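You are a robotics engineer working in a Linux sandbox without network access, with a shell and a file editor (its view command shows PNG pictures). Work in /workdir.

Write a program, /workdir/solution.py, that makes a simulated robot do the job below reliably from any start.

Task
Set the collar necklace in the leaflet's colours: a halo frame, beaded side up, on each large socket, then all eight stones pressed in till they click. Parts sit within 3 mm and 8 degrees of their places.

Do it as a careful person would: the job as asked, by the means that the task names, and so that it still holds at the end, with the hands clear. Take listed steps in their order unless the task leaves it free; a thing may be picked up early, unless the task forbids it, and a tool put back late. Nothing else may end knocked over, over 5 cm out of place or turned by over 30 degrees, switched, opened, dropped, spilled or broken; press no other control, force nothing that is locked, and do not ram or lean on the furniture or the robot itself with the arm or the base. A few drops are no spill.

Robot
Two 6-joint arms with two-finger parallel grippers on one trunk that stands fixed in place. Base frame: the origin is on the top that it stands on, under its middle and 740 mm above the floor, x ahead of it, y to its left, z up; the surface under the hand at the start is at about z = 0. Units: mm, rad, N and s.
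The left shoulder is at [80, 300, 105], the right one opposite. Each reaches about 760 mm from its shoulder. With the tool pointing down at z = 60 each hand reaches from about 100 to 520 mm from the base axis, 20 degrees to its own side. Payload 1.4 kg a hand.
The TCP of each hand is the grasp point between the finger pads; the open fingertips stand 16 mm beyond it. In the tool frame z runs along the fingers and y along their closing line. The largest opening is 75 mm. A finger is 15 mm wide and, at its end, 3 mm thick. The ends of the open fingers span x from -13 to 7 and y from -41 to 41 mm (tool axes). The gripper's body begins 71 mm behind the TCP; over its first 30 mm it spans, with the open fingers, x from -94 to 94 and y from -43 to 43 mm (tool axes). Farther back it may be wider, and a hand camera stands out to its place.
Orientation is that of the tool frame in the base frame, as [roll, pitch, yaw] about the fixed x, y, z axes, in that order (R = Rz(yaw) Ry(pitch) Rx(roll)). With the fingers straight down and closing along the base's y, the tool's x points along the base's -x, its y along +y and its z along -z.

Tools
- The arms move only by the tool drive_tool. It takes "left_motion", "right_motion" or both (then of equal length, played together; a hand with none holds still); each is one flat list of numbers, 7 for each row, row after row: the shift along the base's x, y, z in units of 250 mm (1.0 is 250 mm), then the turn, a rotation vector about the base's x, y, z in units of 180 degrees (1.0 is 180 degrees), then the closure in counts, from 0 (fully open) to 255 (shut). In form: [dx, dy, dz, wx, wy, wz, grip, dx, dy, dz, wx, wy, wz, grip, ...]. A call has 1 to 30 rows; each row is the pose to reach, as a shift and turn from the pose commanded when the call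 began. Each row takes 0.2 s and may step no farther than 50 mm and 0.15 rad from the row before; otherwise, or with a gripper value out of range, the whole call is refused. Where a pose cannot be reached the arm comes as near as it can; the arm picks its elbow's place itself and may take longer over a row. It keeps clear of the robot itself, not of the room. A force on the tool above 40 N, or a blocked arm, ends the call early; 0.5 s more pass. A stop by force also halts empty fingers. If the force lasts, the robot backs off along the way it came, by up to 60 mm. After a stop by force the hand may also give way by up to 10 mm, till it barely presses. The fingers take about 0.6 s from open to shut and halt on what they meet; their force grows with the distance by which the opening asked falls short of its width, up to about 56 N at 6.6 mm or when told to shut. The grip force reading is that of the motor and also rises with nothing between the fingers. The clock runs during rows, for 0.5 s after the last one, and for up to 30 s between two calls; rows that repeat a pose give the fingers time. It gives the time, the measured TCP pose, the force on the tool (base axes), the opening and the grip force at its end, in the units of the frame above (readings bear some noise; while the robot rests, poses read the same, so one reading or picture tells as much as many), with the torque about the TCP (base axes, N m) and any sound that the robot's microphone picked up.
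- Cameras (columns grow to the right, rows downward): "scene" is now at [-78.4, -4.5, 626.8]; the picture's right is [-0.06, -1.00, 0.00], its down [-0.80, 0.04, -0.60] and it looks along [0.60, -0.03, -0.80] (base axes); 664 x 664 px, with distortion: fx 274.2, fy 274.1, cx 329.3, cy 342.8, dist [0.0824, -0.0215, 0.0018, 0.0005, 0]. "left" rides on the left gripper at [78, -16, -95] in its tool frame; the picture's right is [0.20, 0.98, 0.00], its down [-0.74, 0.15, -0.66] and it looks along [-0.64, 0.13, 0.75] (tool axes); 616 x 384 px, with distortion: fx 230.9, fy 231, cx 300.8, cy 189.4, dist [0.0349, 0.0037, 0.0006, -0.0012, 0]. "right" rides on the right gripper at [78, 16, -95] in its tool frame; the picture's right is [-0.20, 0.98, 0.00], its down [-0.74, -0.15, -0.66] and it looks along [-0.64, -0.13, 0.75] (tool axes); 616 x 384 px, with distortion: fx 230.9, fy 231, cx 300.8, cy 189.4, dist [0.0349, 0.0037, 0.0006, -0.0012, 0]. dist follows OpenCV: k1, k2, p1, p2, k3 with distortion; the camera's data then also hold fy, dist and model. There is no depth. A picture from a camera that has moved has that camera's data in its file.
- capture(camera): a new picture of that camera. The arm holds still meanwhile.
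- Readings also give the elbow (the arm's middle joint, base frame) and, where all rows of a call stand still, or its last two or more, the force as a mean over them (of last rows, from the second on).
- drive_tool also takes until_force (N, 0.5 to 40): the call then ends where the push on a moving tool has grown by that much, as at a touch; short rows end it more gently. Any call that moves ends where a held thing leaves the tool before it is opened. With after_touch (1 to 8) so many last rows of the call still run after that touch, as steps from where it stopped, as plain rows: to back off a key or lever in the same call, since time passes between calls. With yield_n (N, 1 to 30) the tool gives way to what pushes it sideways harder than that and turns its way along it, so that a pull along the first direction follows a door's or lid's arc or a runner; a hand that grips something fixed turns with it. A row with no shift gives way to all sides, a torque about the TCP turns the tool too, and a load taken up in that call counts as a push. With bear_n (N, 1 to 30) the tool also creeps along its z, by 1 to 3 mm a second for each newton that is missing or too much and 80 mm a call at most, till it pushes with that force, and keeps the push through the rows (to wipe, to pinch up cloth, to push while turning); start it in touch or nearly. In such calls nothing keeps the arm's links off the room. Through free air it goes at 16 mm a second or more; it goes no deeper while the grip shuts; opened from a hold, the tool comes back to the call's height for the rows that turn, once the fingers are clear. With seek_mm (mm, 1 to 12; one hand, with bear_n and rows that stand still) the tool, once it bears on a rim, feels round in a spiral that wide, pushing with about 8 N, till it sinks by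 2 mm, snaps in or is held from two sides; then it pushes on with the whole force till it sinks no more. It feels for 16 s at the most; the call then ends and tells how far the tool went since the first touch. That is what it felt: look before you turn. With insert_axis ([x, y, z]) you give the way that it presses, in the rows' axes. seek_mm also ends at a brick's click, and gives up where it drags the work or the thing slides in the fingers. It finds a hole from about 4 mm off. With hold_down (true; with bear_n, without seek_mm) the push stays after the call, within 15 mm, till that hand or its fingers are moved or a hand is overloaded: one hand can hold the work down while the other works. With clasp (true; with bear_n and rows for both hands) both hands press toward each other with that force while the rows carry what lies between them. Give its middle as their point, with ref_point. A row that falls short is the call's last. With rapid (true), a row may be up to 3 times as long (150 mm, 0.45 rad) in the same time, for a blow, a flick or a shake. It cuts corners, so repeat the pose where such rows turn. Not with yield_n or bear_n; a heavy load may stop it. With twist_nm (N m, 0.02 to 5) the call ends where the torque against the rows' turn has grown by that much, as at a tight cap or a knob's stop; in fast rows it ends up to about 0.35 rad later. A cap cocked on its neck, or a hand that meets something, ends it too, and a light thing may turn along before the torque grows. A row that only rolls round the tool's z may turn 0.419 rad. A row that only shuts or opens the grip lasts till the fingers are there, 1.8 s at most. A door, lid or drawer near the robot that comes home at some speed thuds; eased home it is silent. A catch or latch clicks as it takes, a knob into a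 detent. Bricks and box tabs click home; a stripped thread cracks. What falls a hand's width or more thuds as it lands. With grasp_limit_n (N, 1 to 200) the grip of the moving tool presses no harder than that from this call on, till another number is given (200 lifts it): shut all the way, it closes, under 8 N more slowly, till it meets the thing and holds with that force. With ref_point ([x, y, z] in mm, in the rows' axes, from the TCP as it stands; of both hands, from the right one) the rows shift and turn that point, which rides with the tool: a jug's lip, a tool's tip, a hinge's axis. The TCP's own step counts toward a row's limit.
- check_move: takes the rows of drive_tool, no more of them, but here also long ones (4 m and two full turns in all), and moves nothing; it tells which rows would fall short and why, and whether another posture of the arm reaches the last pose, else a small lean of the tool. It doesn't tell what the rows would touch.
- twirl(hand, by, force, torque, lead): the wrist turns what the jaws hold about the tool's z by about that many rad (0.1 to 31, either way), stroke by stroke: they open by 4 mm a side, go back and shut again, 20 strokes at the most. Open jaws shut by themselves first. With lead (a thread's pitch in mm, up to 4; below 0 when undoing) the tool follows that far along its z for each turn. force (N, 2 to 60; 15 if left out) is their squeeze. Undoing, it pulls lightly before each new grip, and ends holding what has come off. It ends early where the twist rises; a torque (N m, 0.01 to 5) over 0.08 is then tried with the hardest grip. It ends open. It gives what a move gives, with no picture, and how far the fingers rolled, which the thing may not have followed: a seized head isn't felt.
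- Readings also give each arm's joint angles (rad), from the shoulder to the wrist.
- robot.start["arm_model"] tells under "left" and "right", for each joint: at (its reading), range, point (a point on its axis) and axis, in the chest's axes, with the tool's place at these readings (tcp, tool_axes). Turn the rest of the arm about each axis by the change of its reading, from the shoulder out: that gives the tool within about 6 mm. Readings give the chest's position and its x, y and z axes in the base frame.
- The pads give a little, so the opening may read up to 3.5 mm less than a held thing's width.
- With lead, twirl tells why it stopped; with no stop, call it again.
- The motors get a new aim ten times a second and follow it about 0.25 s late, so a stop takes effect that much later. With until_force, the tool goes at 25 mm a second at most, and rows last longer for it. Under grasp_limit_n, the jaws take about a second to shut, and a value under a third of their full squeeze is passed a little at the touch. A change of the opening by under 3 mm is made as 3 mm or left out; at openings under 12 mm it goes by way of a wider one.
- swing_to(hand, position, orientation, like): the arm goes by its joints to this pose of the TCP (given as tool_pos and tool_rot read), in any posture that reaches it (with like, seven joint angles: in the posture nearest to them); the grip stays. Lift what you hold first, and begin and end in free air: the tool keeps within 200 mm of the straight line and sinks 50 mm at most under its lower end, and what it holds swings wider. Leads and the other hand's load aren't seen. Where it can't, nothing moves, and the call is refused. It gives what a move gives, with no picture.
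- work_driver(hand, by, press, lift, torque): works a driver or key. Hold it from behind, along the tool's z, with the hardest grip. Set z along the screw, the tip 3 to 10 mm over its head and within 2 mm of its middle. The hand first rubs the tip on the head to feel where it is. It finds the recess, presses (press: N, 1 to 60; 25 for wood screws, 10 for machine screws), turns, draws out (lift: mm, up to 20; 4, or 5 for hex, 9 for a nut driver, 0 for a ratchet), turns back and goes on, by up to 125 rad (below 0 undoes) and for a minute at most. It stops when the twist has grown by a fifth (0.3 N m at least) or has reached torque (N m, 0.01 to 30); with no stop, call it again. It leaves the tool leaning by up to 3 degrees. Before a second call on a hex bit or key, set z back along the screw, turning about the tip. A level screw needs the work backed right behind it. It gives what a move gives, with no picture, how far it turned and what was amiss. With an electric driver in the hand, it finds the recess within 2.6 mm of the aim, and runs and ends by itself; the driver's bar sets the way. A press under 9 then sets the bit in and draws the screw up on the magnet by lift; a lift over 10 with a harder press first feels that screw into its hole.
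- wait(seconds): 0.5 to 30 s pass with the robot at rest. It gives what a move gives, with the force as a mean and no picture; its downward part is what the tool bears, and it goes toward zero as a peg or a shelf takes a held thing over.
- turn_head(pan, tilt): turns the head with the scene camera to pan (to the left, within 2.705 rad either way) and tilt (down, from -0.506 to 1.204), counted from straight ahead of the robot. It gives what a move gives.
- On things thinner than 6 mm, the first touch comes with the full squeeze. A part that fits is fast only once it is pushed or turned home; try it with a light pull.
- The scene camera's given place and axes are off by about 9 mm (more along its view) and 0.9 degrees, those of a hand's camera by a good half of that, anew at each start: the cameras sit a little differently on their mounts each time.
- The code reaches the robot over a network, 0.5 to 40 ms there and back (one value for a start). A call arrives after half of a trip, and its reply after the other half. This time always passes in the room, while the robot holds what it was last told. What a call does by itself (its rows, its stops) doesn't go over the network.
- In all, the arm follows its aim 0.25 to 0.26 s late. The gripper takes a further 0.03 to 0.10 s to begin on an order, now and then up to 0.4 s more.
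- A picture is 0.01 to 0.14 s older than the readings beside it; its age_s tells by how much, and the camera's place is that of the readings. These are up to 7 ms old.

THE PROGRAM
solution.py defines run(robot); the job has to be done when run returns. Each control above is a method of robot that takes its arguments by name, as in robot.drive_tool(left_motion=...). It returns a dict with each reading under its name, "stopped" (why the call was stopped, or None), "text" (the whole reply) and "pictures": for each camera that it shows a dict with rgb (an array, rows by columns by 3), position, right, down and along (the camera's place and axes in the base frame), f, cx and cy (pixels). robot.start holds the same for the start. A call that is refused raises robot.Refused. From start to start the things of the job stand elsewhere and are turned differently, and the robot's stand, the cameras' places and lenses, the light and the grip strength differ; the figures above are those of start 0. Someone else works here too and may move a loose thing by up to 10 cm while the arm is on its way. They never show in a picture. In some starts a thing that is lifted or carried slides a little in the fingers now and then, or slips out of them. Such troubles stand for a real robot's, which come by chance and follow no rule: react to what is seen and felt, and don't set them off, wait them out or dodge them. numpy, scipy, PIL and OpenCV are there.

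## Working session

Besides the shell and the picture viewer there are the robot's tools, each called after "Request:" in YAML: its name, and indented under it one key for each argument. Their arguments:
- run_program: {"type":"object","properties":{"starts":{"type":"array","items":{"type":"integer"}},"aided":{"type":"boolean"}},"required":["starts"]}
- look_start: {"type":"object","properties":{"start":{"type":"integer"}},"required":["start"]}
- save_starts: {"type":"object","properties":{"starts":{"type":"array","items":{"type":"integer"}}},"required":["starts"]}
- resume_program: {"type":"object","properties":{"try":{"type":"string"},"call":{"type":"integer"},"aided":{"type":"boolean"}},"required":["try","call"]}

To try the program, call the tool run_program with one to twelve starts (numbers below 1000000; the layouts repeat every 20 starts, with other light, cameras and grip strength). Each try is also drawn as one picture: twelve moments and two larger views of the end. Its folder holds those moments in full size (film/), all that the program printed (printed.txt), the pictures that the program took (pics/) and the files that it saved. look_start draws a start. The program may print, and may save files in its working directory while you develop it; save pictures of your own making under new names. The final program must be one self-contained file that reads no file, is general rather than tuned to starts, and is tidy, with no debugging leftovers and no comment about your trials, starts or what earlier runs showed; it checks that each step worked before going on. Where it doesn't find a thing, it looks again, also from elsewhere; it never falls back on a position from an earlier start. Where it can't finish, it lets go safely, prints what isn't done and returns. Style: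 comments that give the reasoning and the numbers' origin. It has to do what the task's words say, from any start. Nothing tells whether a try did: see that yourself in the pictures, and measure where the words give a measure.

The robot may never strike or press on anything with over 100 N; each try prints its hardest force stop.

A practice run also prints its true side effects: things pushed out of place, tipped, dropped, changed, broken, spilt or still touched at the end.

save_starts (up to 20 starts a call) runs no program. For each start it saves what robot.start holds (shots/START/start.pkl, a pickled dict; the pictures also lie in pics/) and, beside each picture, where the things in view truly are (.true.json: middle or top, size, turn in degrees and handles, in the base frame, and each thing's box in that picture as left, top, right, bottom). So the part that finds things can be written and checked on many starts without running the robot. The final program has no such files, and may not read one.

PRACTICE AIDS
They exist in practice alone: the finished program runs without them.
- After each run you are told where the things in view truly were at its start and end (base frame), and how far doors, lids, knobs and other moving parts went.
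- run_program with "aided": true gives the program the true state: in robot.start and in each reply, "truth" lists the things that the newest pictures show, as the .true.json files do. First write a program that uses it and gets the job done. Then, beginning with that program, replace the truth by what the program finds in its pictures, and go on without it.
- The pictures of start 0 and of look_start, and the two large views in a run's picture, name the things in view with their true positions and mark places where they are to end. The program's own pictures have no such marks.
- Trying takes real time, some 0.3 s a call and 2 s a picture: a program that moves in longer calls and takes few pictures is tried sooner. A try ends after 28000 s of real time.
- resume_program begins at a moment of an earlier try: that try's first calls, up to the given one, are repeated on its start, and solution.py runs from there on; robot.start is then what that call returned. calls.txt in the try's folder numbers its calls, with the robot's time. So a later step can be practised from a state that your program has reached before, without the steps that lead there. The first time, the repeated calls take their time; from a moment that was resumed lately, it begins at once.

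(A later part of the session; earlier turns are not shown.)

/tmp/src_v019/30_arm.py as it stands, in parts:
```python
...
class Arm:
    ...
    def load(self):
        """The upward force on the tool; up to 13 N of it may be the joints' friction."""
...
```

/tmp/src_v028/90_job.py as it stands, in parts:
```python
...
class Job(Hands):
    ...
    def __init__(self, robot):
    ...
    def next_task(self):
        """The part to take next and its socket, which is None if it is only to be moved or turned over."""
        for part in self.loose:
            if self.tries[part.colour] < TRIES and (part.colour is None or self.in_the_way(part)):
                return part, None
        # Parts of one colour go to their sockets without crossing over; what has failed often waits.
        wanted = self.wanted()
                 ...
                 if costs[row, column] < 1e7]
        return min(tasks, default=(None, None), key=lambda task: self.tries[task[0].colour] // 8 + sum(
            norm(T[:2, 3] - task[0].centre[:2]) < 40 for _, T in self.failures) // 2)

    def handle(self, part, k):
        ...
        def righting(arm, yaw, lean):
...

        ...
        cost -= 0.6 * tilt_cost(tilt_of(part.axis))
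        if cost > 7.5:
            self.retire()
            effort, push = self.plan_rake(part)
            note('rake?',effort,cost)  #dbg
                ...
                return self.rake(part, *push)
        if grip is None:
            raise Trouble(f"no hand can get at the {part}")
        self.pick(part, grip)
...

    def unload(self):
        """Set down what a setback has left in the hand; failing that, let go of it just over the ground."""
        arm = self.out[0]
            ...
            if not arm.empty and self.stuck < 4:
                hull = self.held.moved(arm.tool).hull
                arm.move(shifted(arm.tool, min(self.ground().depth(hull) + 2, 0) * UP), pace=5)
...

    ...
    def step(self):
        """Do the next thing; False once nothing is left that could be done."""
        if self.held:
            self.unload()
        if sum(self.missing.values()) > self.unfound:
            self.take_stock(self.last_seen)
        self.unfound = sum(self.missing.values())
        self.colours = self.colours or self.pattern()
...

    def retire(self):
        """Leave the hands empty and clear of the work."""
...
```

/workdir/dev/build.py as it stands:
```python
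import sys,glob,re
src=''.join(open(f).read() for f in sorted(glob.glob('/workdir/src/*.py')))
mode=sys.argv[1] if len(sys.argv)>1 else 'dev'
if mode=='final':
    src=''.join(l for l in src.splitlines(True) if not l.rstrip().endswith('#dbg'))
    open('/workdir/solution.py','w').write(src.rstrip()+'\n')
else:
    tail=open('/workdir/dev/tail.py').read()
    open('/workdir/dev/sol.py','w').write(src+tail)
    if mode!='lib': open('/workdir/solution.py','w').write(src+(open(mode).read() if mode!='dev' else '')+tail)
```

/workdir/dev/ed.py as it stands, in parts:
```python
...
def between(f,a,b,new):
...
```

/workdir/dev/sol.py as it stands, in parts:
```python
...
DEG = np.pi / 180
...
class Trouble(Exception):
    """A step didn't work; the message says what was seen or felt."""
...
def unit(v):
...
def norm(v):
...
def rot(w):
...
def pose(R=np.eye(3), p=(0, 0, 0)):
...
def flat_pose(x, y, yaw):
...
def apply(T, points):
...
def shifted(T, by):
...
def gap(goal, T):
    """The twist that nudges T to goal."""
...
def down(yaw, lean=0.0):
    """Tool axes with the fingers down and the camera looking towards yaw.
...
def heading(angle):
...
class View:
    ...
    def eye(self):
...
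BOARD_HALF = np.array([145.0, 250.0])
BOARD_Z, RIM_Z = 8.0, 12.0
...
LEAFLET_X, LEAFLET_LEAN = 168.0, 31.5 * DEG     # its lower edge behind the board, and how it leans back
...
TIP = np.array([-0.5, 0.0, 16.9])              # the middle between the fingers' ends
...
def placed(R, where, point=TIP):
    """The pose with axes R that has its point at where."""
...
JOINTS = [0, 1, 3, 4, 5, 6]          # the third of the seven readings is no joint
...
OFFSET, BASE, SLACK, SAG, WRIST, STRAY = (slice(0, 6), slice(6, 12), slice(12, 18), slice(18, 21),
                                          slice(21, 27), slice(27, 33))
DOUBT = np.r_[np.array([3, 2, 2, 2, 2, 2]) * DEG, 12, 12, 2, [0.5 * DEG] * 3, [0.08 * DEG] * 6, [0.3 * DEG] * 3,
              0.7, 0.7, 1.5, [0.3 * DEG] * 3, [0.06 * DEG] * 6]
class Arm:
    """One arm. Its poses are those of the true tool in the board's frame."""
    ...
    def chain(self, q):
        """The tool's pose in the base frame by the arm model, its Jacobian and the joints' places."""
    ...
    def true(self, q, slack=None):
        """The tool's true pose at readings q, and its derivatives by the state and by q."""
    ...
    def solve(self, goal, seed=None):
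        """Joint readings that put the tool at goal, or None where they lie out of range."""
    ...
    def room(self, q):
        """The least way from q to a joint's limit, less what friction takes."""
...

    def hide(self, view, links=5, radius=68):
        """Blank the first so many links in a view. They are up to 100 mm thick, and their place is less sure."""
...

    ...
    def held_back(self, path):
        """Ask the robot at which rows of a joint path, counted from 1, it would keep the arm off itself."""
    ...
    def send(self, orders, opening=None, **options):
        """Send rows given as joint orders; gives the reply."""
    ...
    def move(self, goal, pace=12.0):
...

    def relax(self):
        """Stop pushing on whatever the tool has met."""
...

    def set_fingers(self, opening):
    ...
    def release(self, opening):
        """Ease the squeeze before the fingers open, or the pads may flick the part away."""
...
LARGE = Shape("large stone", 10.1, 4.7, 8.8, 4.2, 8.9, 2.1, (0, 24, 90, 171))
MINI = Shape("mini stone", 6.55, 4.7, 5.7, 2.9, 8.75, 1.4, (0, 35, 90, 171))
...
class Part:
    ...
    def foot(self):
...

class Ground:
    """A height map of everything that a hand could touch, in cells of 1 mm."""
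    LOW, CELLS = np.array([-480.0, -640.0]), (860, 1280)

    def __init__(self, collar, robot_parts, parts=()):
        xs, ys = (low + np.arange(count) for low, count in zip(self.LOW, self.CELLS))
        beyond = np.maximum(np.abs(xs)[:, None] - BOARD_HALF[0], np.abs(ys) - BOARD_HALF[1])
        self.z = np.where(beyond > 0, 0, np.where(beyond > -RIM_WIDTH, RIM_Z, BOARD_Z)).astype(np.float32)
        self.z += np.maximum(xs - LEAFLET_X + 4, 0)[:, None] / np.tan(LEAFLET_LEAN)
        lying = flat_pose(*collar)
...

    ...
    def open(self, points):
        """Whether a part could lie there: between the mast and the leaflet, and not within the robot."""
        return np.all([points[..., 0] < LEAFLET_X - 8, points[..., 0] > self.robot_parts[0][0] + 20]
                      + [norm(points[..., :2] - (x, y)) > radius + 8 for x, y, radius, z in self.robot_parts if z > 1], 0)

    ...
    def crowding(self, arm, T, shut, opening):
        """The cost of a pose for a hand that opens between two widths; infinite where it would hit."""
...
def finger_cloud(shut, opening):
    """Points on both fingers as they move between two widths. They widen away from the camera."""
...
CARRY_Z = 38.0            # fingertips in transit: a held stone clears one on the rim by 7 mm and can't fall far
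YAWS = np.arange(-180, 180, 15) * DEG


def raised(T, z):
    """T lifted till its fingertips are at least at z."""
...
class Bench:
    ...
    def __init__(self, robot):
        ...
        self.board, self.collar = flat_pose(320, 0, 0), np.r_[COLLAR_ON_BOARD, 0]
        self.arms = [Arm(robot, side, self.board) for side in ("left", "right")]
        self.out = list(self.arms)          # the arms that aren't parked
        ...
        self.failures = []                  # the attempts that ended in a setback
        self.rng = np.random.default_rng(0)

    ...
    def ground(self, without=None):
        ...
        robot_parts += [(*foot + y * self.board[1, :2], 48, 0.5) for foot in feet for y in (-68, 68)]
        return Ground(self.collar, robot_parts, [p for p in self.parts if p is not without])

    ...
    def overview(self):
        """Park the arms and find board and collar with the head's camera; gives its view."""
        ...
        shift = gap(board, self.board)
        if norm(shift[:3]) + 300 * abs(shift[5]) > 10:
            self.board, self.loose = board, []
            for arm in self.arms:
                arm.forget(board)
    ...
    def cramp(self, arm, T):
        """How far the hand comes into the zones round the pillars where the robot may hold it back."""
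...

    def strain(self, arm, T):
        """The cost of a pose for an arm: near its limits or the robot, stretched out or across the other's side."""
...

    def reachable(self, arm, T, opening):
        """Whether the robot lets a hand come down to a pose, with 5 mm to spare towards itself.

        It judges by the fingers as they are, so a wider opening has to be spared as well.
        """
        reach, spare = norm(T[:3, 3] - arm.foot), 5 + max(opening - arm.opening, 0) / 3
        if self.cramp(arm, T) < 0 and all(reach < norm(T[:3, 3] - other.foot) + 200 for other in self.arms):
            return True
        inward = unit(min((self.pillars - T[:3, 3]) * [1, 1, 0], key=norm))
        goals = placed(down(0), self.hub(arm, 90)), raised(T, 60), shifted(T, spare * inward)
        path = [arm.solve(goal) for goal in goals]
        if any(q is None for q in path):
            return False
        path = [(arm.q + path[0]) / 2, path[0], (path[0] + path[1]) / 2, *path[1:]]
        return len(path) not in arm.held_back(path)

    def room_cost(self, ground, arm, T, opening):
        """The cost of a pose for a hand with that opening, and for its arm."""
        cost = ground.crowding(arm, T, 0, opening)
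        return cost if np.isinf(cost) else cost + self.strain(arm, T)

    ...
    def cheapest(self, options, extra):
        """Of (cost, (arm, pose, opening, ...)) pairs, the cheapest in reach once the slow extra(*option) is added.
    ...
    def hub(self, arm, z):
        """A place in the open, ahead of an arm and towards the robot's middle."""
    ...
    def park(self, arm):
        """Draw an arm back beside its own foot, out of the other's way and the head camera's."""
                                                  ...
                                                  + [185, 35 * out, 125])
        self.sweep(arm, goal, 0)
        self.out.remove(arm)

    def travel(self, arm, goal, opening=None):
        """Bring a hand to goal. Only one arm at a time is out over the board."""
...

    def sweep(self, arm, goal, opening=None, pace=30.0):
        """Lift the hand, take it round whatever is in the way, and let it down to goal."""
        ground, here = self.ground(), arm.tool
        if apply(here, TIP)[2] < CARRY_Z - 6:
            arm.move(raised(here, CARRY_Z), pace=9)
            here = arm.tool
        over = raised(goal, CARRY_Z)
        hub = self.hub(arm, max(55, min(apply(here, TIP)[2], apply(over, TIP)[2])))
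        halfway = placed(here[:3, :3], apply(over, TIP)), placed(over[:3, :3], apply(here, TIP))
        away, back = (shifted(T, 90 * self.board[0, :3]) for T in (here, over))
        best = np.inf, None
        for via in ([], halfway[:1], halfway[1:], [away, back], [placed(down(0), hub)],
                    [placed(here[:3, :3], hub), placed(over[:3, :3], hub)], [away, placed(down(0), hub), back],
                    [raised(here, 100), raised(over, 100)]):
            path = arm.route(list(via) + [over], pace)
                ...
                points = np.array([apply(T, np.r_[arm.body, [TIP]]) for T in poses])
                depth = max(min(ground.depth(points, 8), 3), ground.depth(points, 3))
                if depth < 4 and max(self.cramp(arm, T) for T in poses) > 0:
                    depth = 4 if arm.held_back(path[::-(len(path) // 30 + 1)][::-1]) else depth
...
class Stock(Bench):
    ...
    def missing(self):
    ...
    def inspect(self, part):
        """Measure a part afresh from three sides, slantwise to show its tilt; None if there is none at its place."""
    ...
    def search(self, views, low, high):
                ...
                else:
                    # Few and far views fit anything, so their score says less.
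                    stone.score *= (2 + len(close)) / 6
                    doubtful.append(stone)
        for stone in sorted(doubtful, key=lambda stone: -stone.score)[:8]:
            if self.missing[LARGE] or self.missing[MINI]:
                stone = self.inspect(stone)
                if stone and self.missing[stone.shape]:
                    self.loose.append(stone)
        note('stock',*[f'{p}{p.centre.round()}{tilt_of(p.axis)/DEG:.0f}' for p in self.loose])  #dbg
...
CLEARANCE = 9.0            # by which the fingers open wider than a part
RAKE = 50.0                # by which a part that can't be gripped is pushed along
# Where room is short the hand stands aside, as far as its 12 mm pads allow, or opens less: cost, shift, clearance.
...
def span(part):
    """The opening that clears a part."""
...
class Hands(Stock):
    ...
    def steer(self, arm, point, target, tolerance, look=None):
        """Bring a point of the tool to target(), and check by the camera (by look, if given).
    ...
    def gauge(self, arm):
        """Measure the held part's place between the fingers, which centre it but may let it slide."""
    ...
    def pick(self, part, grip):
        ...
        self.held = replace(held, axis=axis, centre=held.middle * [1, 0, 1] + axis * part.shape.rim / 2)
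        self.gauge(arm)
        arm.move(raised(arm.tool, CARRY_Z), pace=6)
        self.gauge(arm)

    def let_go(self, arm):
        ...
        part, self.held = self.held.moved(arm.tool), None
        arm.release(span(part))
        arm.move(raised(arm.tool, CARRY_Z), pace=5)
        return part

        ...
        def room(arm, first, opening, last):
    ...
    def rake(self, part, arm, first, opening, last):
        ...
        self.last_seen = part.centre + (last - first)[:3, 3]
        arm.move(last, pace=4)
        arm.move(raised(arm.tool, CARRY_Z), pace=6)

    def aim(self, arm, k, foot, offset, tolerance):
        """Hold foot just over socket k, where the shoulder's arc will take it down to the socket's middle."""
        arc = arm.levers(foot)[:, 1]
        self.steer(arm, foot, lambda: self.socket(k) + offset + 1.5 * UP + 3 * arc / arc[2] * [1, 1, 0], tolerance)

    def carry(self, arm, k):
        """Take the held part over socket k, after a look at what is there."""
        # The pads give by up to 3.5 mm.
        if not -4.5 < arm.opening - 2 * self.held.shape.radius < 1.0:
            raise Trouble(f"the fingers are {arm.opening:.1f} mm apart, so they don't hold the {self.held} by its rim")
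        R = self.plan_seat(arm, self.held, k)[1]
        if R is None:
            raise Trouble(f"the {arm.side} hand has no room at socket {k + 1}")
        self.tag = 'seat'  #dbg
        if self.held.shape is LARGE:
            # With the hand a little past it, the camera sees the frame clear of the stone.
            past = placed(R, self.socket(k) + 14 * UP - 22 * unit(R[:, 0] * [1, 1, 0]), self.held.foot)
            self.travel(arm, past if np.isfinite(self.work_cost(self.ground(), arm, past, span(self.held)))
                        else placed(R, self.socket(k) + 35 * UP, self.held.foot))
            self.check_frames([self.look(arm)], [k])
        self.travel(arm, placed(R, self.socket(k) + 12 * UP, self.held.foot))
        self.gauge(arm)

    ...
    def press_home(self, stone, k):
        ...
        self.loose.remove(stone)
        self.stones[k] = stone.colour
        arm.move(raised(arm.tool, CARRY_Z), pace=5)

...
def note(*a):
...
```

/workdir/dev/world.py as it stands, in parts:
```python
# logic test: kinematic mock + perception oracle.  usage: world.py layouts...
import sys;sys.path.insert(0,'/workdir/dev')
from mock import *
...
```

Request:
run_program:
  starts: [217]
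  aided: true

```text
start 217: the program ran to its end; ended at 74 s after 1296 calls; force stops 0; side effects: none; picture: runs/029_start217/film.png
truly, at the start (base frame, mm): gold halo frame middle [287.0, 33.0, 17.0], turned -90.0 degrees; black halo frame middle [287.0, 89.0, 17.0], turned -90.0 degrees; gold halo frame middle [287.0, -293.0, 17.0], turned -90.0 degrees; black halo frame middle [287.0, -237.0, 17.0], turned -90.0 degrees; gold halo frame middle [231.0, 89.0, 17.0], turned -90.0 degrees; teal snap stone middle [337.0, -302.0, 15.0], turned 149.0 degrees; pink snap stone middle [269.0, -22.0, 15.0], turned 65.0 degrees; purple snap stone middle [410.0, -64.0, 19.0], turned 59.0 degrees; pink snap stone middle [131.0, -101.0, 15.0], turned -96.0 degrees; teal snap stone middle [197.0, -130.0, 17.0], turned 40.0 degrees; white mini snap middle [217.0, -83.0, 15.0], turned 120.0 degrees; red mini snap middle [114.0, -207.0, 5.0], turned 65.0 degrees; white mini snap middle [291.0, -149.0, 14.0], turned 31.0 degrees; necklace leaflet middle [537.0, -102.0, 133.0], turned -90.0 degrees; necklace project board middle [267.0, -102.0, 9.0], turned -90.0 degrees; collar necklace middle [263.0, -102.0, 11.0], turned -90.0 degrees
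truly, at the end (base frame, mm): gold halo frame middle [287.0, 33.0, 17.0], turned -90.0 degrees; black halo frame middle [287.0, 89.0, 17.0], turned -90.0 degrees; gold halo frame middle [287.0, -293.0, 17.0], turned -90.0 degrees; black halo frame middle [287.0, -237.0, 17.0], turned -90.0 degrees; gold halo frame middle [231.0, 89.0, 17.0], turned -90.0 degrees; teal snap stone middle [337.0, -302.0, 15.0], turned 149.0 degrees; pink snap stone middle [269.0, -22.0, 15.0], turned 65.0 degrees; purple snap stone middle [410.0, -64.0, 19.0], turned 59.0 degrees; pink snap stone middle [131.0, -101.0, 15.0], turned -96.0 degrees; teal snap stone middle [197.0, -130.0, 17.0], turned 40.0 degrees; white mini snap middle [217.0, -83.0, 15.0], turned 120.0 degrees; red mini snap middle [114.0, -207.0, 5.0], turned 65.0 degrees; white mini snap middle [291.0, -149.0, 14.0], turned 31.0 degrees; collar necklace middle [263.0, -102.0, 11.0], turned -90.0 degrees; necklace project board middle [267.0, -102.0, 9.0], turned -90.0 degrees; necklace leaflet middle [537.0, -102.0, 133.0], turned -90.0 degrees
calls 1296 real s 158 cpu 22
```

```bash
cd /workdir && cat runs/029*/notes.txt | cut -d' ' -f2-
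```

```text
travel left [-74.9 334.8 125. ] depth -36.61 0
travel right [ -74.9 -335.2  125. ] depth -35.95 0
R yaw0 z -8 168b 132b 90b 98o 108o 128b 136b 138b
R yaw0 z 4 164b 124b 90b 98o 106b 124b 132b 134b
R yaw0 z 14 162b 118b 90b 98b 104b 120b 128b 130b
R yaw0 z 30 154b 106b 90b 94b 104o 116b 122b 124b
R yaw0 lean20 z -8 122o 96b 72b 82o 102o 114o 122b 136b
R yaw0 lean20 z 4 118b 94b 68b 82o 102o 114o 122b 132b
R yaw0 lean20 z 14 114b 90b 64b 82o 102o 114o 120b 128b
R yaw0 lean20 z 30 106b 82b 66o 82o 102o 114o 120o 124b
R radial lean25 z -8 110b 112o 112b 110b 110b 112b 120o body
R radial lean25 z 4 106b 108b 108b 106b 106b 112o 120o body
R radial lean25 z 14 104b 102b 104b 104b 104b 112o 120o body
R radial lean25 z 30 96b 96b 96b 96b 100o 112b 120b body
R tang z -8 114o 112b 114o 114o 118b 130b 136b 138b
R tang z 4 114o 112b 114b 114b 114b 126b 132b 134b
R tang z 14 112b 112b 114b 114b 114b 122b 128b 130b
R tang z 30 108b 108b 110b 110b 110b 116b 122b 124b
R tang roll z -8 70o 70o 70b 82o 100o 112o 118o 120o
R tang roll z 4 70b 68b 70b 82o 100o 112o 118o 118o
R tang roll z 14 68b 68b 68b 82o 100o 112o 118o 120o
R tang roll z 30 62b 62b 64b 82o 100o 112o 118o 118b
L roll z -8 ik 66o 66b 80b 96o 108o 116o 116o
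L roll z 4 ik 66o 66b 80b 96o 108o 116o 116o
L roll z 14 ik 64o 66b 78b 96b 108o 116o 116o
L roll z 30 ik 62o 64b 78b 96b 108b 116o 116b
L lean z -8 ik ik ik ik ik ik ik ik
L lean z 4 ik ik ik ik ik ik ik ik
L lean z 14 ik ik ik ik ik ik ik ik
L lean z 30 ik ik ik ik ik ik ik ik
```

```bash
cd /workdir && python3 - <<'E'
import sys;sys.path.insert(0,'/workdir/dev');from ed import *
sub('A','''    def hide(self, view,''','''    def clearance(self, q):
        """How far the hand truly keeps from the axes of its own foot and upper arm, which are some 40 mm thick.

        The robot's own guard goes by the readings, and these may be 25 mm off.
        """
        T, _, (_, shoulder, elbow, *_) = self.chain(q + self.state[OFFSET])
        axis = np.r_[np.linspace(shoulder * [1, 1, 0], shoulder, 6), np.linspace(shoulder, elbow, 14)]
        return norm(apply(T, self.body)[:, None] - axis).min()

    def hide(self, view,''')
between('N','''    def strain(self, arm, T):''','''    def reachable(''','''    def strain(self, arm, T, clearance=46):
        """The cost of a pose for an arm: near its limits or the robot, stretched out or across the other's side."""
        ahead, across = apply(self.board, T[:3, 3])[:2] * [1, -1 if arm.side == "left" else 1]
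        # The hands stay in front of the line through the arms' feet.
        q = arm.solve(T) if ahead > FRONT and across < 260 and norm(T[:2, 3] - arm.foot[:2]) < 620 else None
        # Folded by more than 148 degrees, the arm comes near itself.
        if q is None or arm.room(q) < 2 * DEG or q[2] > 148 * DEG or arm.clearance(q) < clearance:
            return np.inf
        return (max(1 - arm.room(q) / (12 * DEG), 0) + 2 * max(q[2] - 2.0, 0) + 0.25 * abs(q[5])
                + max(across, 0) / 150 + max(across - 150, 0) / 40
                + max(self.cramp(arm, T) - 20, 0) / 50 + max(75 - arm.clearance(q), 0) / 25)

''')
sub('N','''        """The cost of a pose for a hand with that opening, and for its arm."""
        cost = ground.crowding(arm, T, 0, opening)
        return cost if np.isinf(cost) else cost + self.strain(arm, T)''','''        """The cost of a pose to look from. A picture isn't worth coming near the arm itself."""
        cost = ground.crowding(arm, T, 0, opening)
        return cost if np.isinf(cost) else cost + self.strain(arm, T, 65)''')
sub('N','''YAWS = np.arange(-180, 180, 15) * DEG
''','''YAWS = np.arange(-180, 180, 15) * DEG
''')
sub('G','''class Ground:
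''','''FRONT = 60.0              # how far ahead of the head's mast the arms' feet stand


class Ground:
''')
sub('G','''between the mast and the leaflet, and not within the robot."""
        return np.all([points[..., 0] < LEAFLET_X - 8, points[..., 0] > self.robot_parts[0][0] + 20]''','''between the arms' feet and the leaflet, and not within the robot."""
        return np.all([points[..., 0] < LEAFLET_X - 8, points[..., 0] > self.robot_parts[0][0] + FRONT]''')
sub('N','''        best = np.inf, None
        for via in ([], halfway[:1], halfway[1:], [away, back], [placed(down(0), hub)],
                    [placed(here[:3, :3], hub), placed(over[:3, :3], hub)], [away, placed(down(0), hub), back],
                    [raised(here, 100), raised(over, 100)]):''','''        out, home = (shifted(T, 70 * unit((T[:3, 3] - arm.foot) * [1, 1, 0])) for T in (here, over))
        best = np.inf, None
        for via in ([], halfway[:1], halfway[1:], [away, back], [placed(down(0), hub)],
                    [placed(here[:3, :3], hub), placed(over[:3, :3], hub)], [away, placed(down(0), hub), back],
                    [out, placed(down(0), hub), home], [raised(here, 100), raised(over, 100)]):''')
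sub('N','''                depth = max(min(ground.depth(points, 8), 3), ground.depth(points, 3))
''','''                tight = min(map(arm.clearance, path))
                depth = max(min(max(ground.depth(points, 8), (62 - tight) / 5), 3), ground.depth(points, 3), 48 - tight)
''')
# memory of refuted candidates
sub('S','''        for stone in sorted(doubtful, key=lambda stone: -stone.score)[:8]:
            if self.missing[LARGE] or self.missing[MINI]:
                stone = self.inspect(stone)
''','''        for stone in sorted(doubtful, key=lambda stone: -stone.score)[:8]:
            if self.missing[LARGE] or self.missing[MINI]:
                self.inspected.append(stone.centre)
                stone = self.inspect(stone)
''')
sub('S','''                    # Few and far views fit anything, so their score says less.
                    stone.score *= (2 + len(close)) / 6
''','''                    # Few and far views fit anything, so their score says less. What was looked into before waits.
                    stone.score *= (2 + len(close)) / 6 / (1 + sum(norm(p - stone.centre) < 8 for p in self.inspected))
''')
sub('N','''        self.rng = np''','''        self.inspected = []                 # the places where a search has taken a closer look
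        self.rng = np''')
E
grep -n "FRONT" src/*.py; cat dev/world.py | cut -c1-200 | head -60
```

```text
src/50_ground.py:4:FRONT = 60.0              # how far ahead of the head's mast the arms' feet stand
src/50_ground.py:45:        return np.all([points[..., 0] < LEAFLET_X - 8, points[..., 0] > self.robot_parts[0][0] + FRONT]
src/60_bench.py:104:        q = arm.solve(T) if ahead > FRONT and across < 260 and norm(T[:2, 3] - arm.foot[:2]) < 620 else None
# logic test: kinematic mock + perception oracle.  usage: world.py layouts...
import sys;sys.path.insert(0,'/workdir/dev')
from mock import *
import sv,io,contextlib
class World(Mock):
    def __init__(s,l):
        super().__init__(l);s.parts=[];s.held=None;s.seat={};s.hits=[]
        T=true_parts(l)+[('white mini',np.array(p,float),0) for k,p in ((17,(24,-47,14)),(18,(84,48,14)),(13,(49,-7,14)),(0,(40,30,14)),(14,(100,150,14))) if k==l]
        rng=np.random.default_rng(l+int(sys.argv[0]=='x'))
        for n,c,t in T:
            if not any(w in n for w in('frame','snap','mini')): continue
            sh=sv.shape_of(n);ax=rot(heading(rng.uniform(0,6.3))*t*DEG)@UP
            s.parts.append(Part(sh,n.split()[0],c+ax*(.4 if sh is FRAME else 2.3 if sh is LARGE else 2.8),ax,.6))
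    def contact(s,a,q):
        if s.held and s.held[0] is a:
            for _ in range(3):
                T,_,J=a.true(q);p=s.held[1].moved(T);low=p.hull[:,2].min();d=norm((s.job.socket(slice(0,8))-p.foot)[:,:2])
                floor=s.G.support(p.centre)-(1.5 if tilt_of(p.axis)>.15 else .5)
                if d.min()<2 and p.shape is not FRAME:
                    floor=SOCKET_Z-2.6
                    if low<floor-12: s.heard='snap'
                if low<floor: q=q.copy();q[1]+=(floor-low)/J[2,1]
        return q
    def grip(s,a,w):
        if s.held and s.held[0] is a:
            r=s.held[1].shape.radius
            if w<2*r: return 2*r-2
            p=s.held[1].moved(a.tool);s.held=None;t=tilt_of(p.axis)/DEG
            if p.shape is not FRAME:
                t=p.shape.rests[0 if t<12 else 1 if t<68 else 2 if t<98 else 3];p.axis=unit(p.axis*[1,1,0]+1e-9)*np.sin(t*DEG)+np.cos(t*DEG)*UP
                p.centre=p.centre+(s.G.support(p.centre)-p.hull[:,2].min())*UP
                if t>120: p.axis=rot(np.random.uniform(0,6.3)*UP)@p.axis
            s.parts.append(p)
        elif w<1:
            for p in s.parts:
                if norm(p.middle-apply(a.tool,TIP))<5: s.parts.remove(p);h=p.moved(np.linalg.inv(a.tool));h.axis=unit(h.axis*[1,0,1]);s.held=a,h;return 2*p.shape.radius-2
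        return w
    def drive_tool(s,**k):
        r=super().drive_tool(**k)
        return r
def go(l,patch=None):
    m=World(l);install(m);fb=sol.__dict__.setdefault('_fb',sol.find_board);found=fb(m.start['pictures']['scene']);sol.find_board=lambda p:found
    def loc(arm,view,collar,doubt): view.placed=True;arm.spread=arm.spread*0+np.eye(len(DOUBT))*1e-9;return collar
    sol.locate=loc
    def rec(frame):
        def f(views,point,ground):
            if not best_views(views,point): return None
            for p in m.parts:
                if (p.shape is FRAME)==frame and norm(p.middle[:2]-point[:2])<8: return replace(p,colour=p.colour if p.axis[2]>-.3 else None)
        return f
    sol.recognise_frame,sol.recognise_stone=rec(True),rec(False)
    sol.hints=lambda v,g,lo,hi:[[(1,p.middle) for p in m.parts if (p.shape is FRAME)==f and (p.centre[:2]>lo).all() and (p.centre[:2]<hi).all()] for f in(True,False)]
    sol.fit_part=lambda part,*a,**k:replace(part,score=.6)
    sol.Patch=type('P',(),dict(__init__=lambda s,*a:None,shifts=lambda s,d:None));sol.Arm.press=lambda s,*a:setattr(s,'clicks',s.clicks+1)
    sol.read_leaflet=lambda v:[{c:0.} for c in 'gold black gold black gold teal pink purple pink teal white red white'.split()]
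    sol._NOTES.clear();sol._EV.clear();j=m.job=sol.Job(m);m.G=Ground(found[2],[]);t=time.time();out=io.StringIO()
    if patch: patch(m,j)
    with contextlib.redirect_stdout(out): j.persist(j.step,SETBACKS);j.persist(j.retire,5);j.report()
    N=sol._NOTES;open(f'/tmp/notes{l}.txt','w').write('\n'.join(N))
    g=[n.split() for n in N if '] grip' in n];d=[n for n in N if '] down' in n]
```

```bash
cd /workdir && sed -n 60,80p dev/world.py | cut -c1-250; python3 dev/build.py lib && time python3 dev/world.py 12 17 19 8 2>&1 | cut -c1-600
```

```text
    g=[n.split() for n in N if '] grip' in n];d=[n for n in N if '] down' in n]
    print(l,'calls',m.calls,'checks',getattr(m,'checks',0),'cpu %.0f'%(time.time()-t),len(j.frames),len(j.stones),'restages',len(d),'grip costs',' '.join(x[[i for i,w in enumerate(x) if w in('frame','stone')][0]+1][:3] for x in g),'|',' '.join(x for 
if __name__=='__main__':
    for l in sys.argv[1:]:
        try: go(int(l))
        except Exception:
            import traceback;print(l,traceback.format_exc()[-700:]);open(f'/tmp/notes{l}.txt','w').write('\n'.join(sol._NOTES))
12 calls 684 checks 181 cpu 106 5 8 restages 1 grip costs 0.4 0.4 0.6 0.6 0.5 1.6 0.6 0.4 1.3 0.4 3.0 0.2 4.5 0.1 | 
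17 calls 1697 checks 741 cpu 264 5 7 restages 4 grip costs 0.4 0.4 1.4 0.6 0.8 1.2 0.8 1.1 0.7 1.2 0.6 0.8 0.3 0.6 0.4 inf inf 0.7 inf inf inf inf inf inf inf inf inf inf inf inf inf inf | Not done: the stone in socket 7.
19 calls 669 checks 111 cpu 88 5 8 restages 2 grip costs 1.0 0.4 0.4 0.7 0.6 0.9 0.9 2.7 0.2 0.1 0.0 0.4 2.2 1.5 1.0 | 
8 calls 560 checks 85 cpu 77 5 8 restages 0 grip costs 0.4 0.4 0.7 0.6 0.5 0.4 1.8 0.5 0.6 0.5 0.4 0.2 1.9 | 
real	8m58.684s
user	8m45.612s
sys	0m3.883s
```

```bash
cd /workdir && cat > dev/offs.py <<'E'
# read minus true tip, predicted at a place near the right foot from a joint-offset fit
import sys,glob,pickle;sys.path.insert(0,'/workdir/dev')
from sol import *
from scipy.optimize import least_squares
np.set_printoptions(precision=0,suppress=True,linewidth=200)
seen=set()
for pat in sys.argv[1:]:
  for d in sorted(glob.glob(f'/workdir/runs/{pat}*')):
    if d[-3:] in seen: continue
    seen.add(d[-3:])
    st,L=pickle.load(open(d+'/log.pkl','rb'));ev=pickle.load(open(d+'/ev.pkl','rb'))
    if not st.get('truth'): continue
    b=[t for r in [st]+[x[2] for x in L[:50]] for t in r.get('truth') or [] if 'board' in t['name']][0]
    B=flat_pose(b['centre'][0],b['centre'][1],np.radians(b['yaw']+90))
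    class R: start=st
    out=[]
    for side,goal in (('right',placed(down(0,10*DEG),(114,-207,5))),('left',placed(rot([-26*DEG,0,0])@down(0),(114,-207,5)))):
        a=Arm(R,side,np.eye(4));D=[]
        for n,k,e in ev:
            if k=='view' and e['side']==side and e['placed']:
                r=[x[2] for x in L[max(n-80,0):n] if x[0]=='drive_tool']
                if r: D.append((np.array(r[-1][side+'_joint angles'])[JOINTS],B@e['T']@np.linalg.inv(e['mount'])))
        D=D[::max(1,len(D)//25)]
        def f(x):
            a.state[:27]=x*DOUBT[:27];return np.r_[np.concatenate([gap(T,a.true(q)[0])*[1,1,1,150,150,150] for q,T in D]),x]
        least_squares(f,np.zeros(27),max_nfev=4);q=a.solve(goal)
        out.append(apply(a.chain(q)[0],TIP)-(114,-207,5) if q is not None else None)
    print(d[-3:],*out,*[round(o@heading(25*DEG)) for o in out if o is not None])
E
python3 dev/offs.py 016 019 022 028
```

```text
t10 [-3.  4.  1.] [-9. -4. 13.] -1 -10
t16 [ 1. -5.  2.] [ -5. -10.  12.] -1 -9
t18 [-3.  7.  1.] [-5. -5.  5.] 1 -7
rt4 [-1. -4.  2.] [-23. -26.  24.] -2 -32
212 [-3.  4.  0.] [ 6. -0.  3.] -1 5
215 [-6. 18. -1.] [ -7. -15.   7.] 2 -12
216 [ 2. -5.  2.] [-4. -9. 11.] -1 -7
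217 [-4.  8.  0.] [-12. -18.  17.] 0 -18
218 [-2.  7.  1.] [-4. -6.  6.] 1 -6
203 [ 0. -8.  1.] [-17. -30.  28.] -3 -28
208 [-1.  2. -1.] [8. 8. 1.] 0 11
209 [-3.  1.  4.] [ -4. -11.   9.] -2 -8
219 [ 1. -6.  1.] [-2. -0.  9.] -2 -2
240 [ 2. -5. -1.] [-2. -4.  9.] 0 -4
241 [-0. -7.  3.] [1. 3. 5.] -3 2
242 [-1. 10.  0.] [-16. -14.  20.] 4 -21
244 [-1. -5.  1.] [-22. -26.  23.] -3 -31
245 [-1.  1.  0.] [ -8. -15.  12.] 0 -13
246 [-6. 17.  3.] [-3. -4. 11.] 2 -4
247 [-3.  1.  2.] [-3. -3. 10.] -2 -5
250 [-3.  4.  1.] [-10.  -4.  13.] -1 -11
251 [ 2. -8.  2.] [-11. -20.  18.] -2 -18
252 [-4.  4.  1.] [6. 0. 2.] -2 5
```

```bash
cd /workdir && python3 - <<'E'
import sys;sys.path.insert(0,'/workdir/dev');from ed import *
# exact finger check
between('N','''    def reachable(self, arm, T, opening):''','''    def room_cost(''','''    def reachable(self, arm, T, opening):
        """Whether the robot lets a hand come down to a pose, with 4 mm to spare towards itself."""
        reach = norm(T[:3, 3] - arm.foot)
        if self.cramp(arm, T) < 0 and all(reach < norm(T[:3, 3] - other.foot) + 200 for other in self.arms):
            return True
        inward = unit(min((self.pillars - T[:3, 3]) * [1, 1, 0], key=norm))
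        goals = placed(down(0), self.hub(arm, 90)), raised(T, 60), shifted(T, 4 * inward)
        path = [arm.solve(goal) for goal in goals]
        if any(q is None for q in path):
            return False
        if not self.held and abs(arm.opening - opening) > 4:
            # The robot judges by the fingers as they are.
            self.lift(arm)
            arm.set_fingers(opening)
        path = [(arm.q + path[0]) / 2, path[0], (path[0] + path[1]) / 2, *path[1:]]
        return len(path) not in arm.held_back(path)

''')
sub('N','''        ground, here = self.ground(), arm.tool
        if apply(here, TIP)[2] < CARRY_Z - 6:
            arm.move(raised(here, CARRY_Z), pace=9)
            here = arm.tool
        over = raised(goal, CARRY_Z)
''','''        self.lift(arm)
        ground, here, over = self.ground(), arm.tool, raised(goal, CARRY_Z)
''')
sub('N','''    def sweep(self, arm,''','''    def lift(self, arm, pace=9.0):
        if apply(arm.tool, TIP)[2] < CARRY_Z - 6:
            arm.move(raised(arm.tool, CARRY_Z), pace)

    def sweep(self, arm,''')
sub('N','''        self.sweep(arm, goal, 0)
''','''        self.sweep(arm, goal, 20)
''')
sub('H','''        self.gauge(arm)
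        arm.move(raised(arm.tool, CARRY_Z), pace=6)
''','''        self.gauge(arm)
        self.lift(arm, 6)
''')
sub('H','''        arm.release(span(part))
        arm.move(raised(arm.tool, CARRY_Z), pace=5)
''','''        arm.release(span(part))
        self.lift(arm, 5)
''')
sub('H','''        arm.move(last, pace=4)
        arm.move(raised(arm.tool, CARRY_Z), pace=6)
''','''        arm.move(last, pace=4)
        self.lift(arm, 6)

    def slide_board(self, part):
        """Push the board a little away from the robot, to make room round a part that lies between them."""
        ground, options = self.ground(), []
        for arm, yaw, y in product(self.arms, YAWS, range(-90, 91, 15)):
            T = placed(down(yaw), (0, y, 4))
            fingers = apply(T, finger_cloud(0, 0))
            first = shifted(T, (-BOARD_HALF[0] - 5 - fingers[fingers[:, 2] < RIM_Z + 1, 0].max(), 0, 0))
            # Pushed near its middle, the board hardly turns.
            options.append((abs(y - 0.3 * part.centre[1]) / 30, (arm, first, 0)))
        chosen = self.cheapest(options, partial(self.work_cost, ground))[1]
        if chosen is None:
            raise Trouble("no hand reaches the board's near side")
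        arm, first, _ = chosen
        self.tag = 'slide'  #dbg
        self.travel(arm, raised(first, 22), 0)
        self.steer(arm, TIP, lambda: apply(raised(first, 18), TIP), (1.2, 1.2, 3))
        self.steer(arm, TIP, lambda: apply(first, TIP), (1.5, 1.5, 1))
        # Everything that was known by the board's place has to be found anew.
        self.leaflet, self.loose, self.lost = LEAFLET_X - SLIDE - 4, [], True
        arm.shove(TIP, np.array([SLIDE + 5, 0, 0]))
        arm.move(raised(first, 22), pace=5)
''')
sub('H','''        self.stones[k] = stone.colour
        arm.move(raised(arm.tool, CARRY_Z), pace=5)''','''        self.stones[k] = stone.colour
        self.lift(arm, 5)''')
sub('H','''RAKE = 50.0 ''','''SLIDE = 14.0               # by which the board may be pushed back; the leaflet stands 23 mm behind it
RAKE = 50.0 ''')
sub('H','''        hull = self.held.moved''','''        hull = self.held.moved''') if 0 else None
sub('A','''    def relax(self):''','''    def shove(self, point, way):
        """Push a point of the tool along way against a drag. The wrist gives, so the readings tell how far it got."""
        start, step = apply(self.tool, point), np.linalg.pinv(self.true(self.q)[2]) @ np.r_[2 * unit(way), 0, 0, 0]
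        for _ in range(30):
            note('shove',apply(self.tool,point)-start,(self.order-self.q)/DEG,self.reply[self.side+'_contact_force'])  #dbg
            if (apply(self.tool, point) - start) @ unit(way) > norm(way) - 1 or self.reply["stopped"]:
                break
            self.send([self.order + step] * 2)
        self.relax()

    def relax(self):''')
# the leaflet's place is a variable now
sub('G','''    def __init__(self, collar, robot_parts, parts=()):
''','''    def __init__(self, collar, robot_parts, parts=(), leaflet=LEAFLET_X):
''')
sub('G','''np.maximum(xs - LEAFLET_X + 4, 0)''','''np.maximum(xs - leaflet + 4, 0)''')
sub('N','''[p for p in self.parts if p is not without])''','''[p for p in self.parts if p is not without], self.leaflet)''')
sub('N','''        self.arms = [Arm(''','''        self.lost = True                    # whether the board has to be found before anything else
        self.leaflet = LEAFLET_X            # how far behind the board's middle the leaflet stands
        self.arms = [Arm(''')
sub('N','''        if norm(shift[:3]) + 300 * abs(shift[5]) > 10:
            self.board, self.loose = board, []
''','''        if self.lost or norm(shift[:3]) + 300 * abs(shift[5]) > 10:
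            self.board, self.loose, self.lost = board, [], False
''')
sub('J','''        if self.held:
            self.unload()
        if sum(self.missing.values()) > self.unfound:''','''        if self.held:
            self.unload()
        if self.lost:
            self.overview()
        if sum(self.missing.values()) > self.unfound:''')
sub('J','''key=lambda task: self.tries[task[0].colour] // 8 + sum(
            norm(T[:2, 3] - task[0].centre[:2]) < 40 for _, T in self.failures) // 2)
''','''
                   key=lambda task: self.tries[task[0].colour] // 8 + self.failures_at(task[0]) // 2)

    def failures_at(self, part):
        return sum(norm(T[:2, 3] - part.centre[:2]) < 40 for _, T in self.failures)
''')
sub('J','''(None, None), 
''','''(None, None),
''')
sub('J','''        if cost > 7.5:
            self.retire()
''','''        if cost > 7.5:
''')
sub('J','''        if grip is None:
            raise Trouble''','''        wedged = 0 < -part.centre[0] - BOARD_HALF[0] < 30 and self.leaflet == LEAFLET_X
        if wedged and self.failures_at(part) >= (4 if grip else 2):
            return self.slide_board(part)
        if grip is None:
            self.attempt = None, pose(p=part.centre)
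            raise Trouble''')
E
sed -n '/cost, grip = self.plan_grip(part, righting)/,/self.set_down(grip.arm/p' src/90_job.py; python3 dev/build.py dev/exp10.py
```

```text
        cost, grip = self.plan_grip(part, righting)
        # Wedged between a wall and the arm's own foot, a part has to be pushed into the open first.
        cost -= 0.6 * tilt_cost(tilt_of(part.axis))
        if cost > 7.5:
            effort, push = self.plan_rake(part)
            note('rake?',effort,cost)  #dbg
            if effort < cost + 5:
                return self.rake(part, *push)
        wedged = 0 < -part.centre[0] - BOARD_HALF[0] < 30 and self.leaflet == LEAFLET_X
        if wedged and self.failures_at(part) >= (4 if grip else 2):
            return self.slide_board(part)
        if grip is None:
            self.attempt = None, pose(p=part.centre)
            raise Trouble(f"no hand can get at the {part}")
        self.pick(part, grip)
        self.set_down(grip.arm, 2 if k is None else k)
```

```bash
cd /workdir && python3 - <<'E'
import sys;sys.path.insert(0,'/workdir/dev');from ed import *
sub('N','''        return len(path) not in arm.held_back(path)
''','''        while len(path) in arm.held_back(path):
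            # It may be the other arm that is in the way.
            others = [other for other in self.out if other is not arm]
            if not others:
                return False
            self.park(others[0])
        return True
''')
E
python3 dev/build.py dev/exp10.py
```

```text
(no output)
```

Request:
run_program:
  starts: [217,37]
  aided: true

```text
start 217: the program ran to its end; ended at 1435 s after 2088 calls; force stops 0; side effects: none; picture: runs/030_start217/film.png
truly, at the start (base frame, mm): gold halo frame middle [287.0, 33.0, 17.0], turned -90.0 degrees; black halo frame middle [287.0, 89.0, 17.0], turned -90.0 degrees; gold halo frame middle [287.0, -293.0, 17.0], turned -90.0 degrees; black halo frame middle [287.0, -237.0, 17.0], turned -90.0 degrees; gold halo frame middle [231.0, 89.0, 17.0], turned -90.0 degrees; teal snap stone middle [337.0, -302.0, 15.0], turned 149.0 degrees; pink snap stone middle [269.0, -22.0, 15.0], turned 65.0 degrees; purple snap stone middle [410.0, -64.0, 19.0], turned 59.0 degrees; pink snap stone middle [131.0, -101.0, 15.0], turned -96.0 degrees; teal snap stone middle [197.0, -130.0, 17.0], turned 40.0 degrees; white mini snap middle [217.0, -83.0, 15.0], turned 120.0 degrees; red mini snap middle [114.0, -207.0, 5.0], turned 65.0 degrees; white mini snap middle [291.0, -149.0, 14.0], turned 31.0 degrees; necklace leaflet middle [537.0, -102.0, 133.0], turned -90.0 degrees; necklace project board middle [267.0, -102.0, 9.0], turned -90.0 degrees; collar necklace middle [263.0, -102.0, 11.0], turned -90.0 degrees
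truly, at the end (base frame, mm): gold halo frame middle [289.0, 32.0, 17.0], turned -90.0 degrees; black halo frame middle [289.0, 88.0, 17.0], turned -90.0 degrees; gold halo frame middle [290.0, -294.0, 17.0], turned -90.0 degrees; black halo frame middle [290.0, -238.0, 17.0], turned -90.0 degrees; gold halo frame middle [233.0, 88.0, 17.0], turned -90.0 degrees; teal snap stone middle [340.0, -302.0, 15.0], turned 149.0 degrees; pink snap stone middle [271.0, -23.0, 15.0], turned 65.0 degrees; purple snap stone middle [412.0, -64.0, 19.0], turned 59.0 degrees; pink snap stone middle [135.0, -102.0, 15.0], turned -96.0 degrees; teal snap stone middle [199.0, -131.0, 17.0], turned 40.0 degrees; white mini snap middle [219.0, -85.0, 14.0], turned 115.0 degrees; red mini snap middle [114.0, -207.0, 5.0], turned 65.0 degrees; white mini snap middle [294.0, -150.0, 14.0], turned 31.0 degrees; collar necklace middle [265.0, -103.0, 11.0], turned -90.0 degrees; necklace project board middle [270.0, -103.0, 9.0], turned -90.0 degrees; necklace leaflet middle [537.0, -102.0, 133.0], turned -90.0 degrees
Setback: no hand can get at the red mini stone.
Setback: no hand can get at the red mini stone.
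Setback: no hand can get at the red mini stone.
Setback: no hand can get at the red mini stone.
Setback: no hand can get at the red mini stone.
Setback: no hand can get at the red mini stone.
Setback: no hand can get at the red mini stone.
Not done: the frame on socket 1, the frame on socket 2, the frame on socket 3, the frame on socket 4, the frame on socket 5, the stone in socket 1, the stone in socket 2, the stone in socket 3, the stone in socket 4, the stone in socket 5, the stone in socket 6, the stone in socket 7, the stone in socket 8.
calls 2088 real s 896 cpu 339

start 37: the program ran to its end; ended at 1388 s after 1495 calls; force stops 0; side effects: none; picture: runs/030_start37/film.png
truly, at the start (base frame, mm): gold halo frame middle [287.0, 33.0, 17.0], turned -90.0 degrees; black halo frame middle [287.0, 89.0, 17.0], turned -90.0 degrees; gold halo frame middle [287.0, -293.0, 17.0], turned -90.0 degrees; black halo frame middle [287.0, -237.0, 17.0], turned -90.0 degrees; gold halo frame middle [231.0, 89.0, 17.0], turned -90.0 degrees; teal snap stone middle [337.0, -302.0, 15.0], turned 149.0 degrees; pink snap stone middle [269.0, -22.0, 15.0], turned 65.0 degrees; purple snap stone middle [410.0, -64.0, 19.0], turned 59.0 degrees; pink snap stone middle [131.0, -101.0, 15.0], turned -96.0 degrees; teal snap stone middle [197.0, -130.0, 17.0], turned 40.0 degrees; white mini snap middle [217.0, -83.0, 15.0], turned 120.0 degrees; red mini snap middle [114.0, -207.0, 5.0], turned 65.0 degrees; white mini snap middle [291.0, -149.0, 14.0], turned 31.0 degrees; necklace leaflet middle [537.0, -102.0, 133.0], turned -90.0 degrees; necklace project board middle [267.0, -102.0, 9.0], turned -90.0 degrees; collar necklace middle [263.0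, -102.0, 11.0], turned -90.0 degrees
truly, at the end (base frame, mm): gold halo frame middle [289.0, 33.0, 17.0], turned -90.0 degrees; black halo frame middle [288.0, 89.0, 17.0], turned -90.0 degrees; gold halo frame middle [289.0, -293.0, 17.0], turned -90.0 degrees; black halo frame middle [289.0, -237.0, 17.0], turned -90.0 degrees; gold halo frame middle [232.0, 88.0, 17.0], turned -90.0 degrees; teal snap stone middle [339.0, -302.0, 15.0], turned 149.0 degrees; pink snap stone middle [271.0, -22.0, 15.0], turned 65.0 degrees; purple snap stone middle [412.0, -64.0, 19.0], turned 59.0 degrees; pink snap stone middle [134.0, -102.0, 15.0], turned -96.0 degrees; teal snap stone middle [199.0, -131.0, 17.0], turned 40.0 degrees; white mini snap middle [219.0, -84.0, 14.0], turned 115.0 degrees; red mini snap middle [114.0, -207.0, 5.0], turned 65.0 degrees; white mini snap middle [293.0, -149.0, 14.0], turned 31.0 degrees; collar necklace middle [265.0, -103.0, 11.0], turned -90.0 degrees; necklace project board middle [269.0, -102.0, 9.0], turned -90.0 degrees; necklace leaflet middle [537.0, -102.0, 133.0], turned -90.0 degrees
Setback: no hand can get at the red mini stone.
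Setback: no hand can get at the red mini stone.
Setback: no hand can get at the red mini stone.
Setback: no hand can get at the red mini stone.
Setback: no hand can get at the red mini stone.
Setback: the left hand ends 30 mm short of its goal; it was held back.
Setback: no hand can get at the red mini stone.
Not done: the frame on socket 1, the frame on socket 2, the frame on socket 3, the frame on socket 4, the frame on socket 5, the stone in socket 1, the stone in socket 2, the stone in socket 3, the stone in socket 4, the stone in socket 5, the stone in socket 6, the stone in socket 7, the stone in socket 8.
calls 1495 real s 824 cpu 315
```

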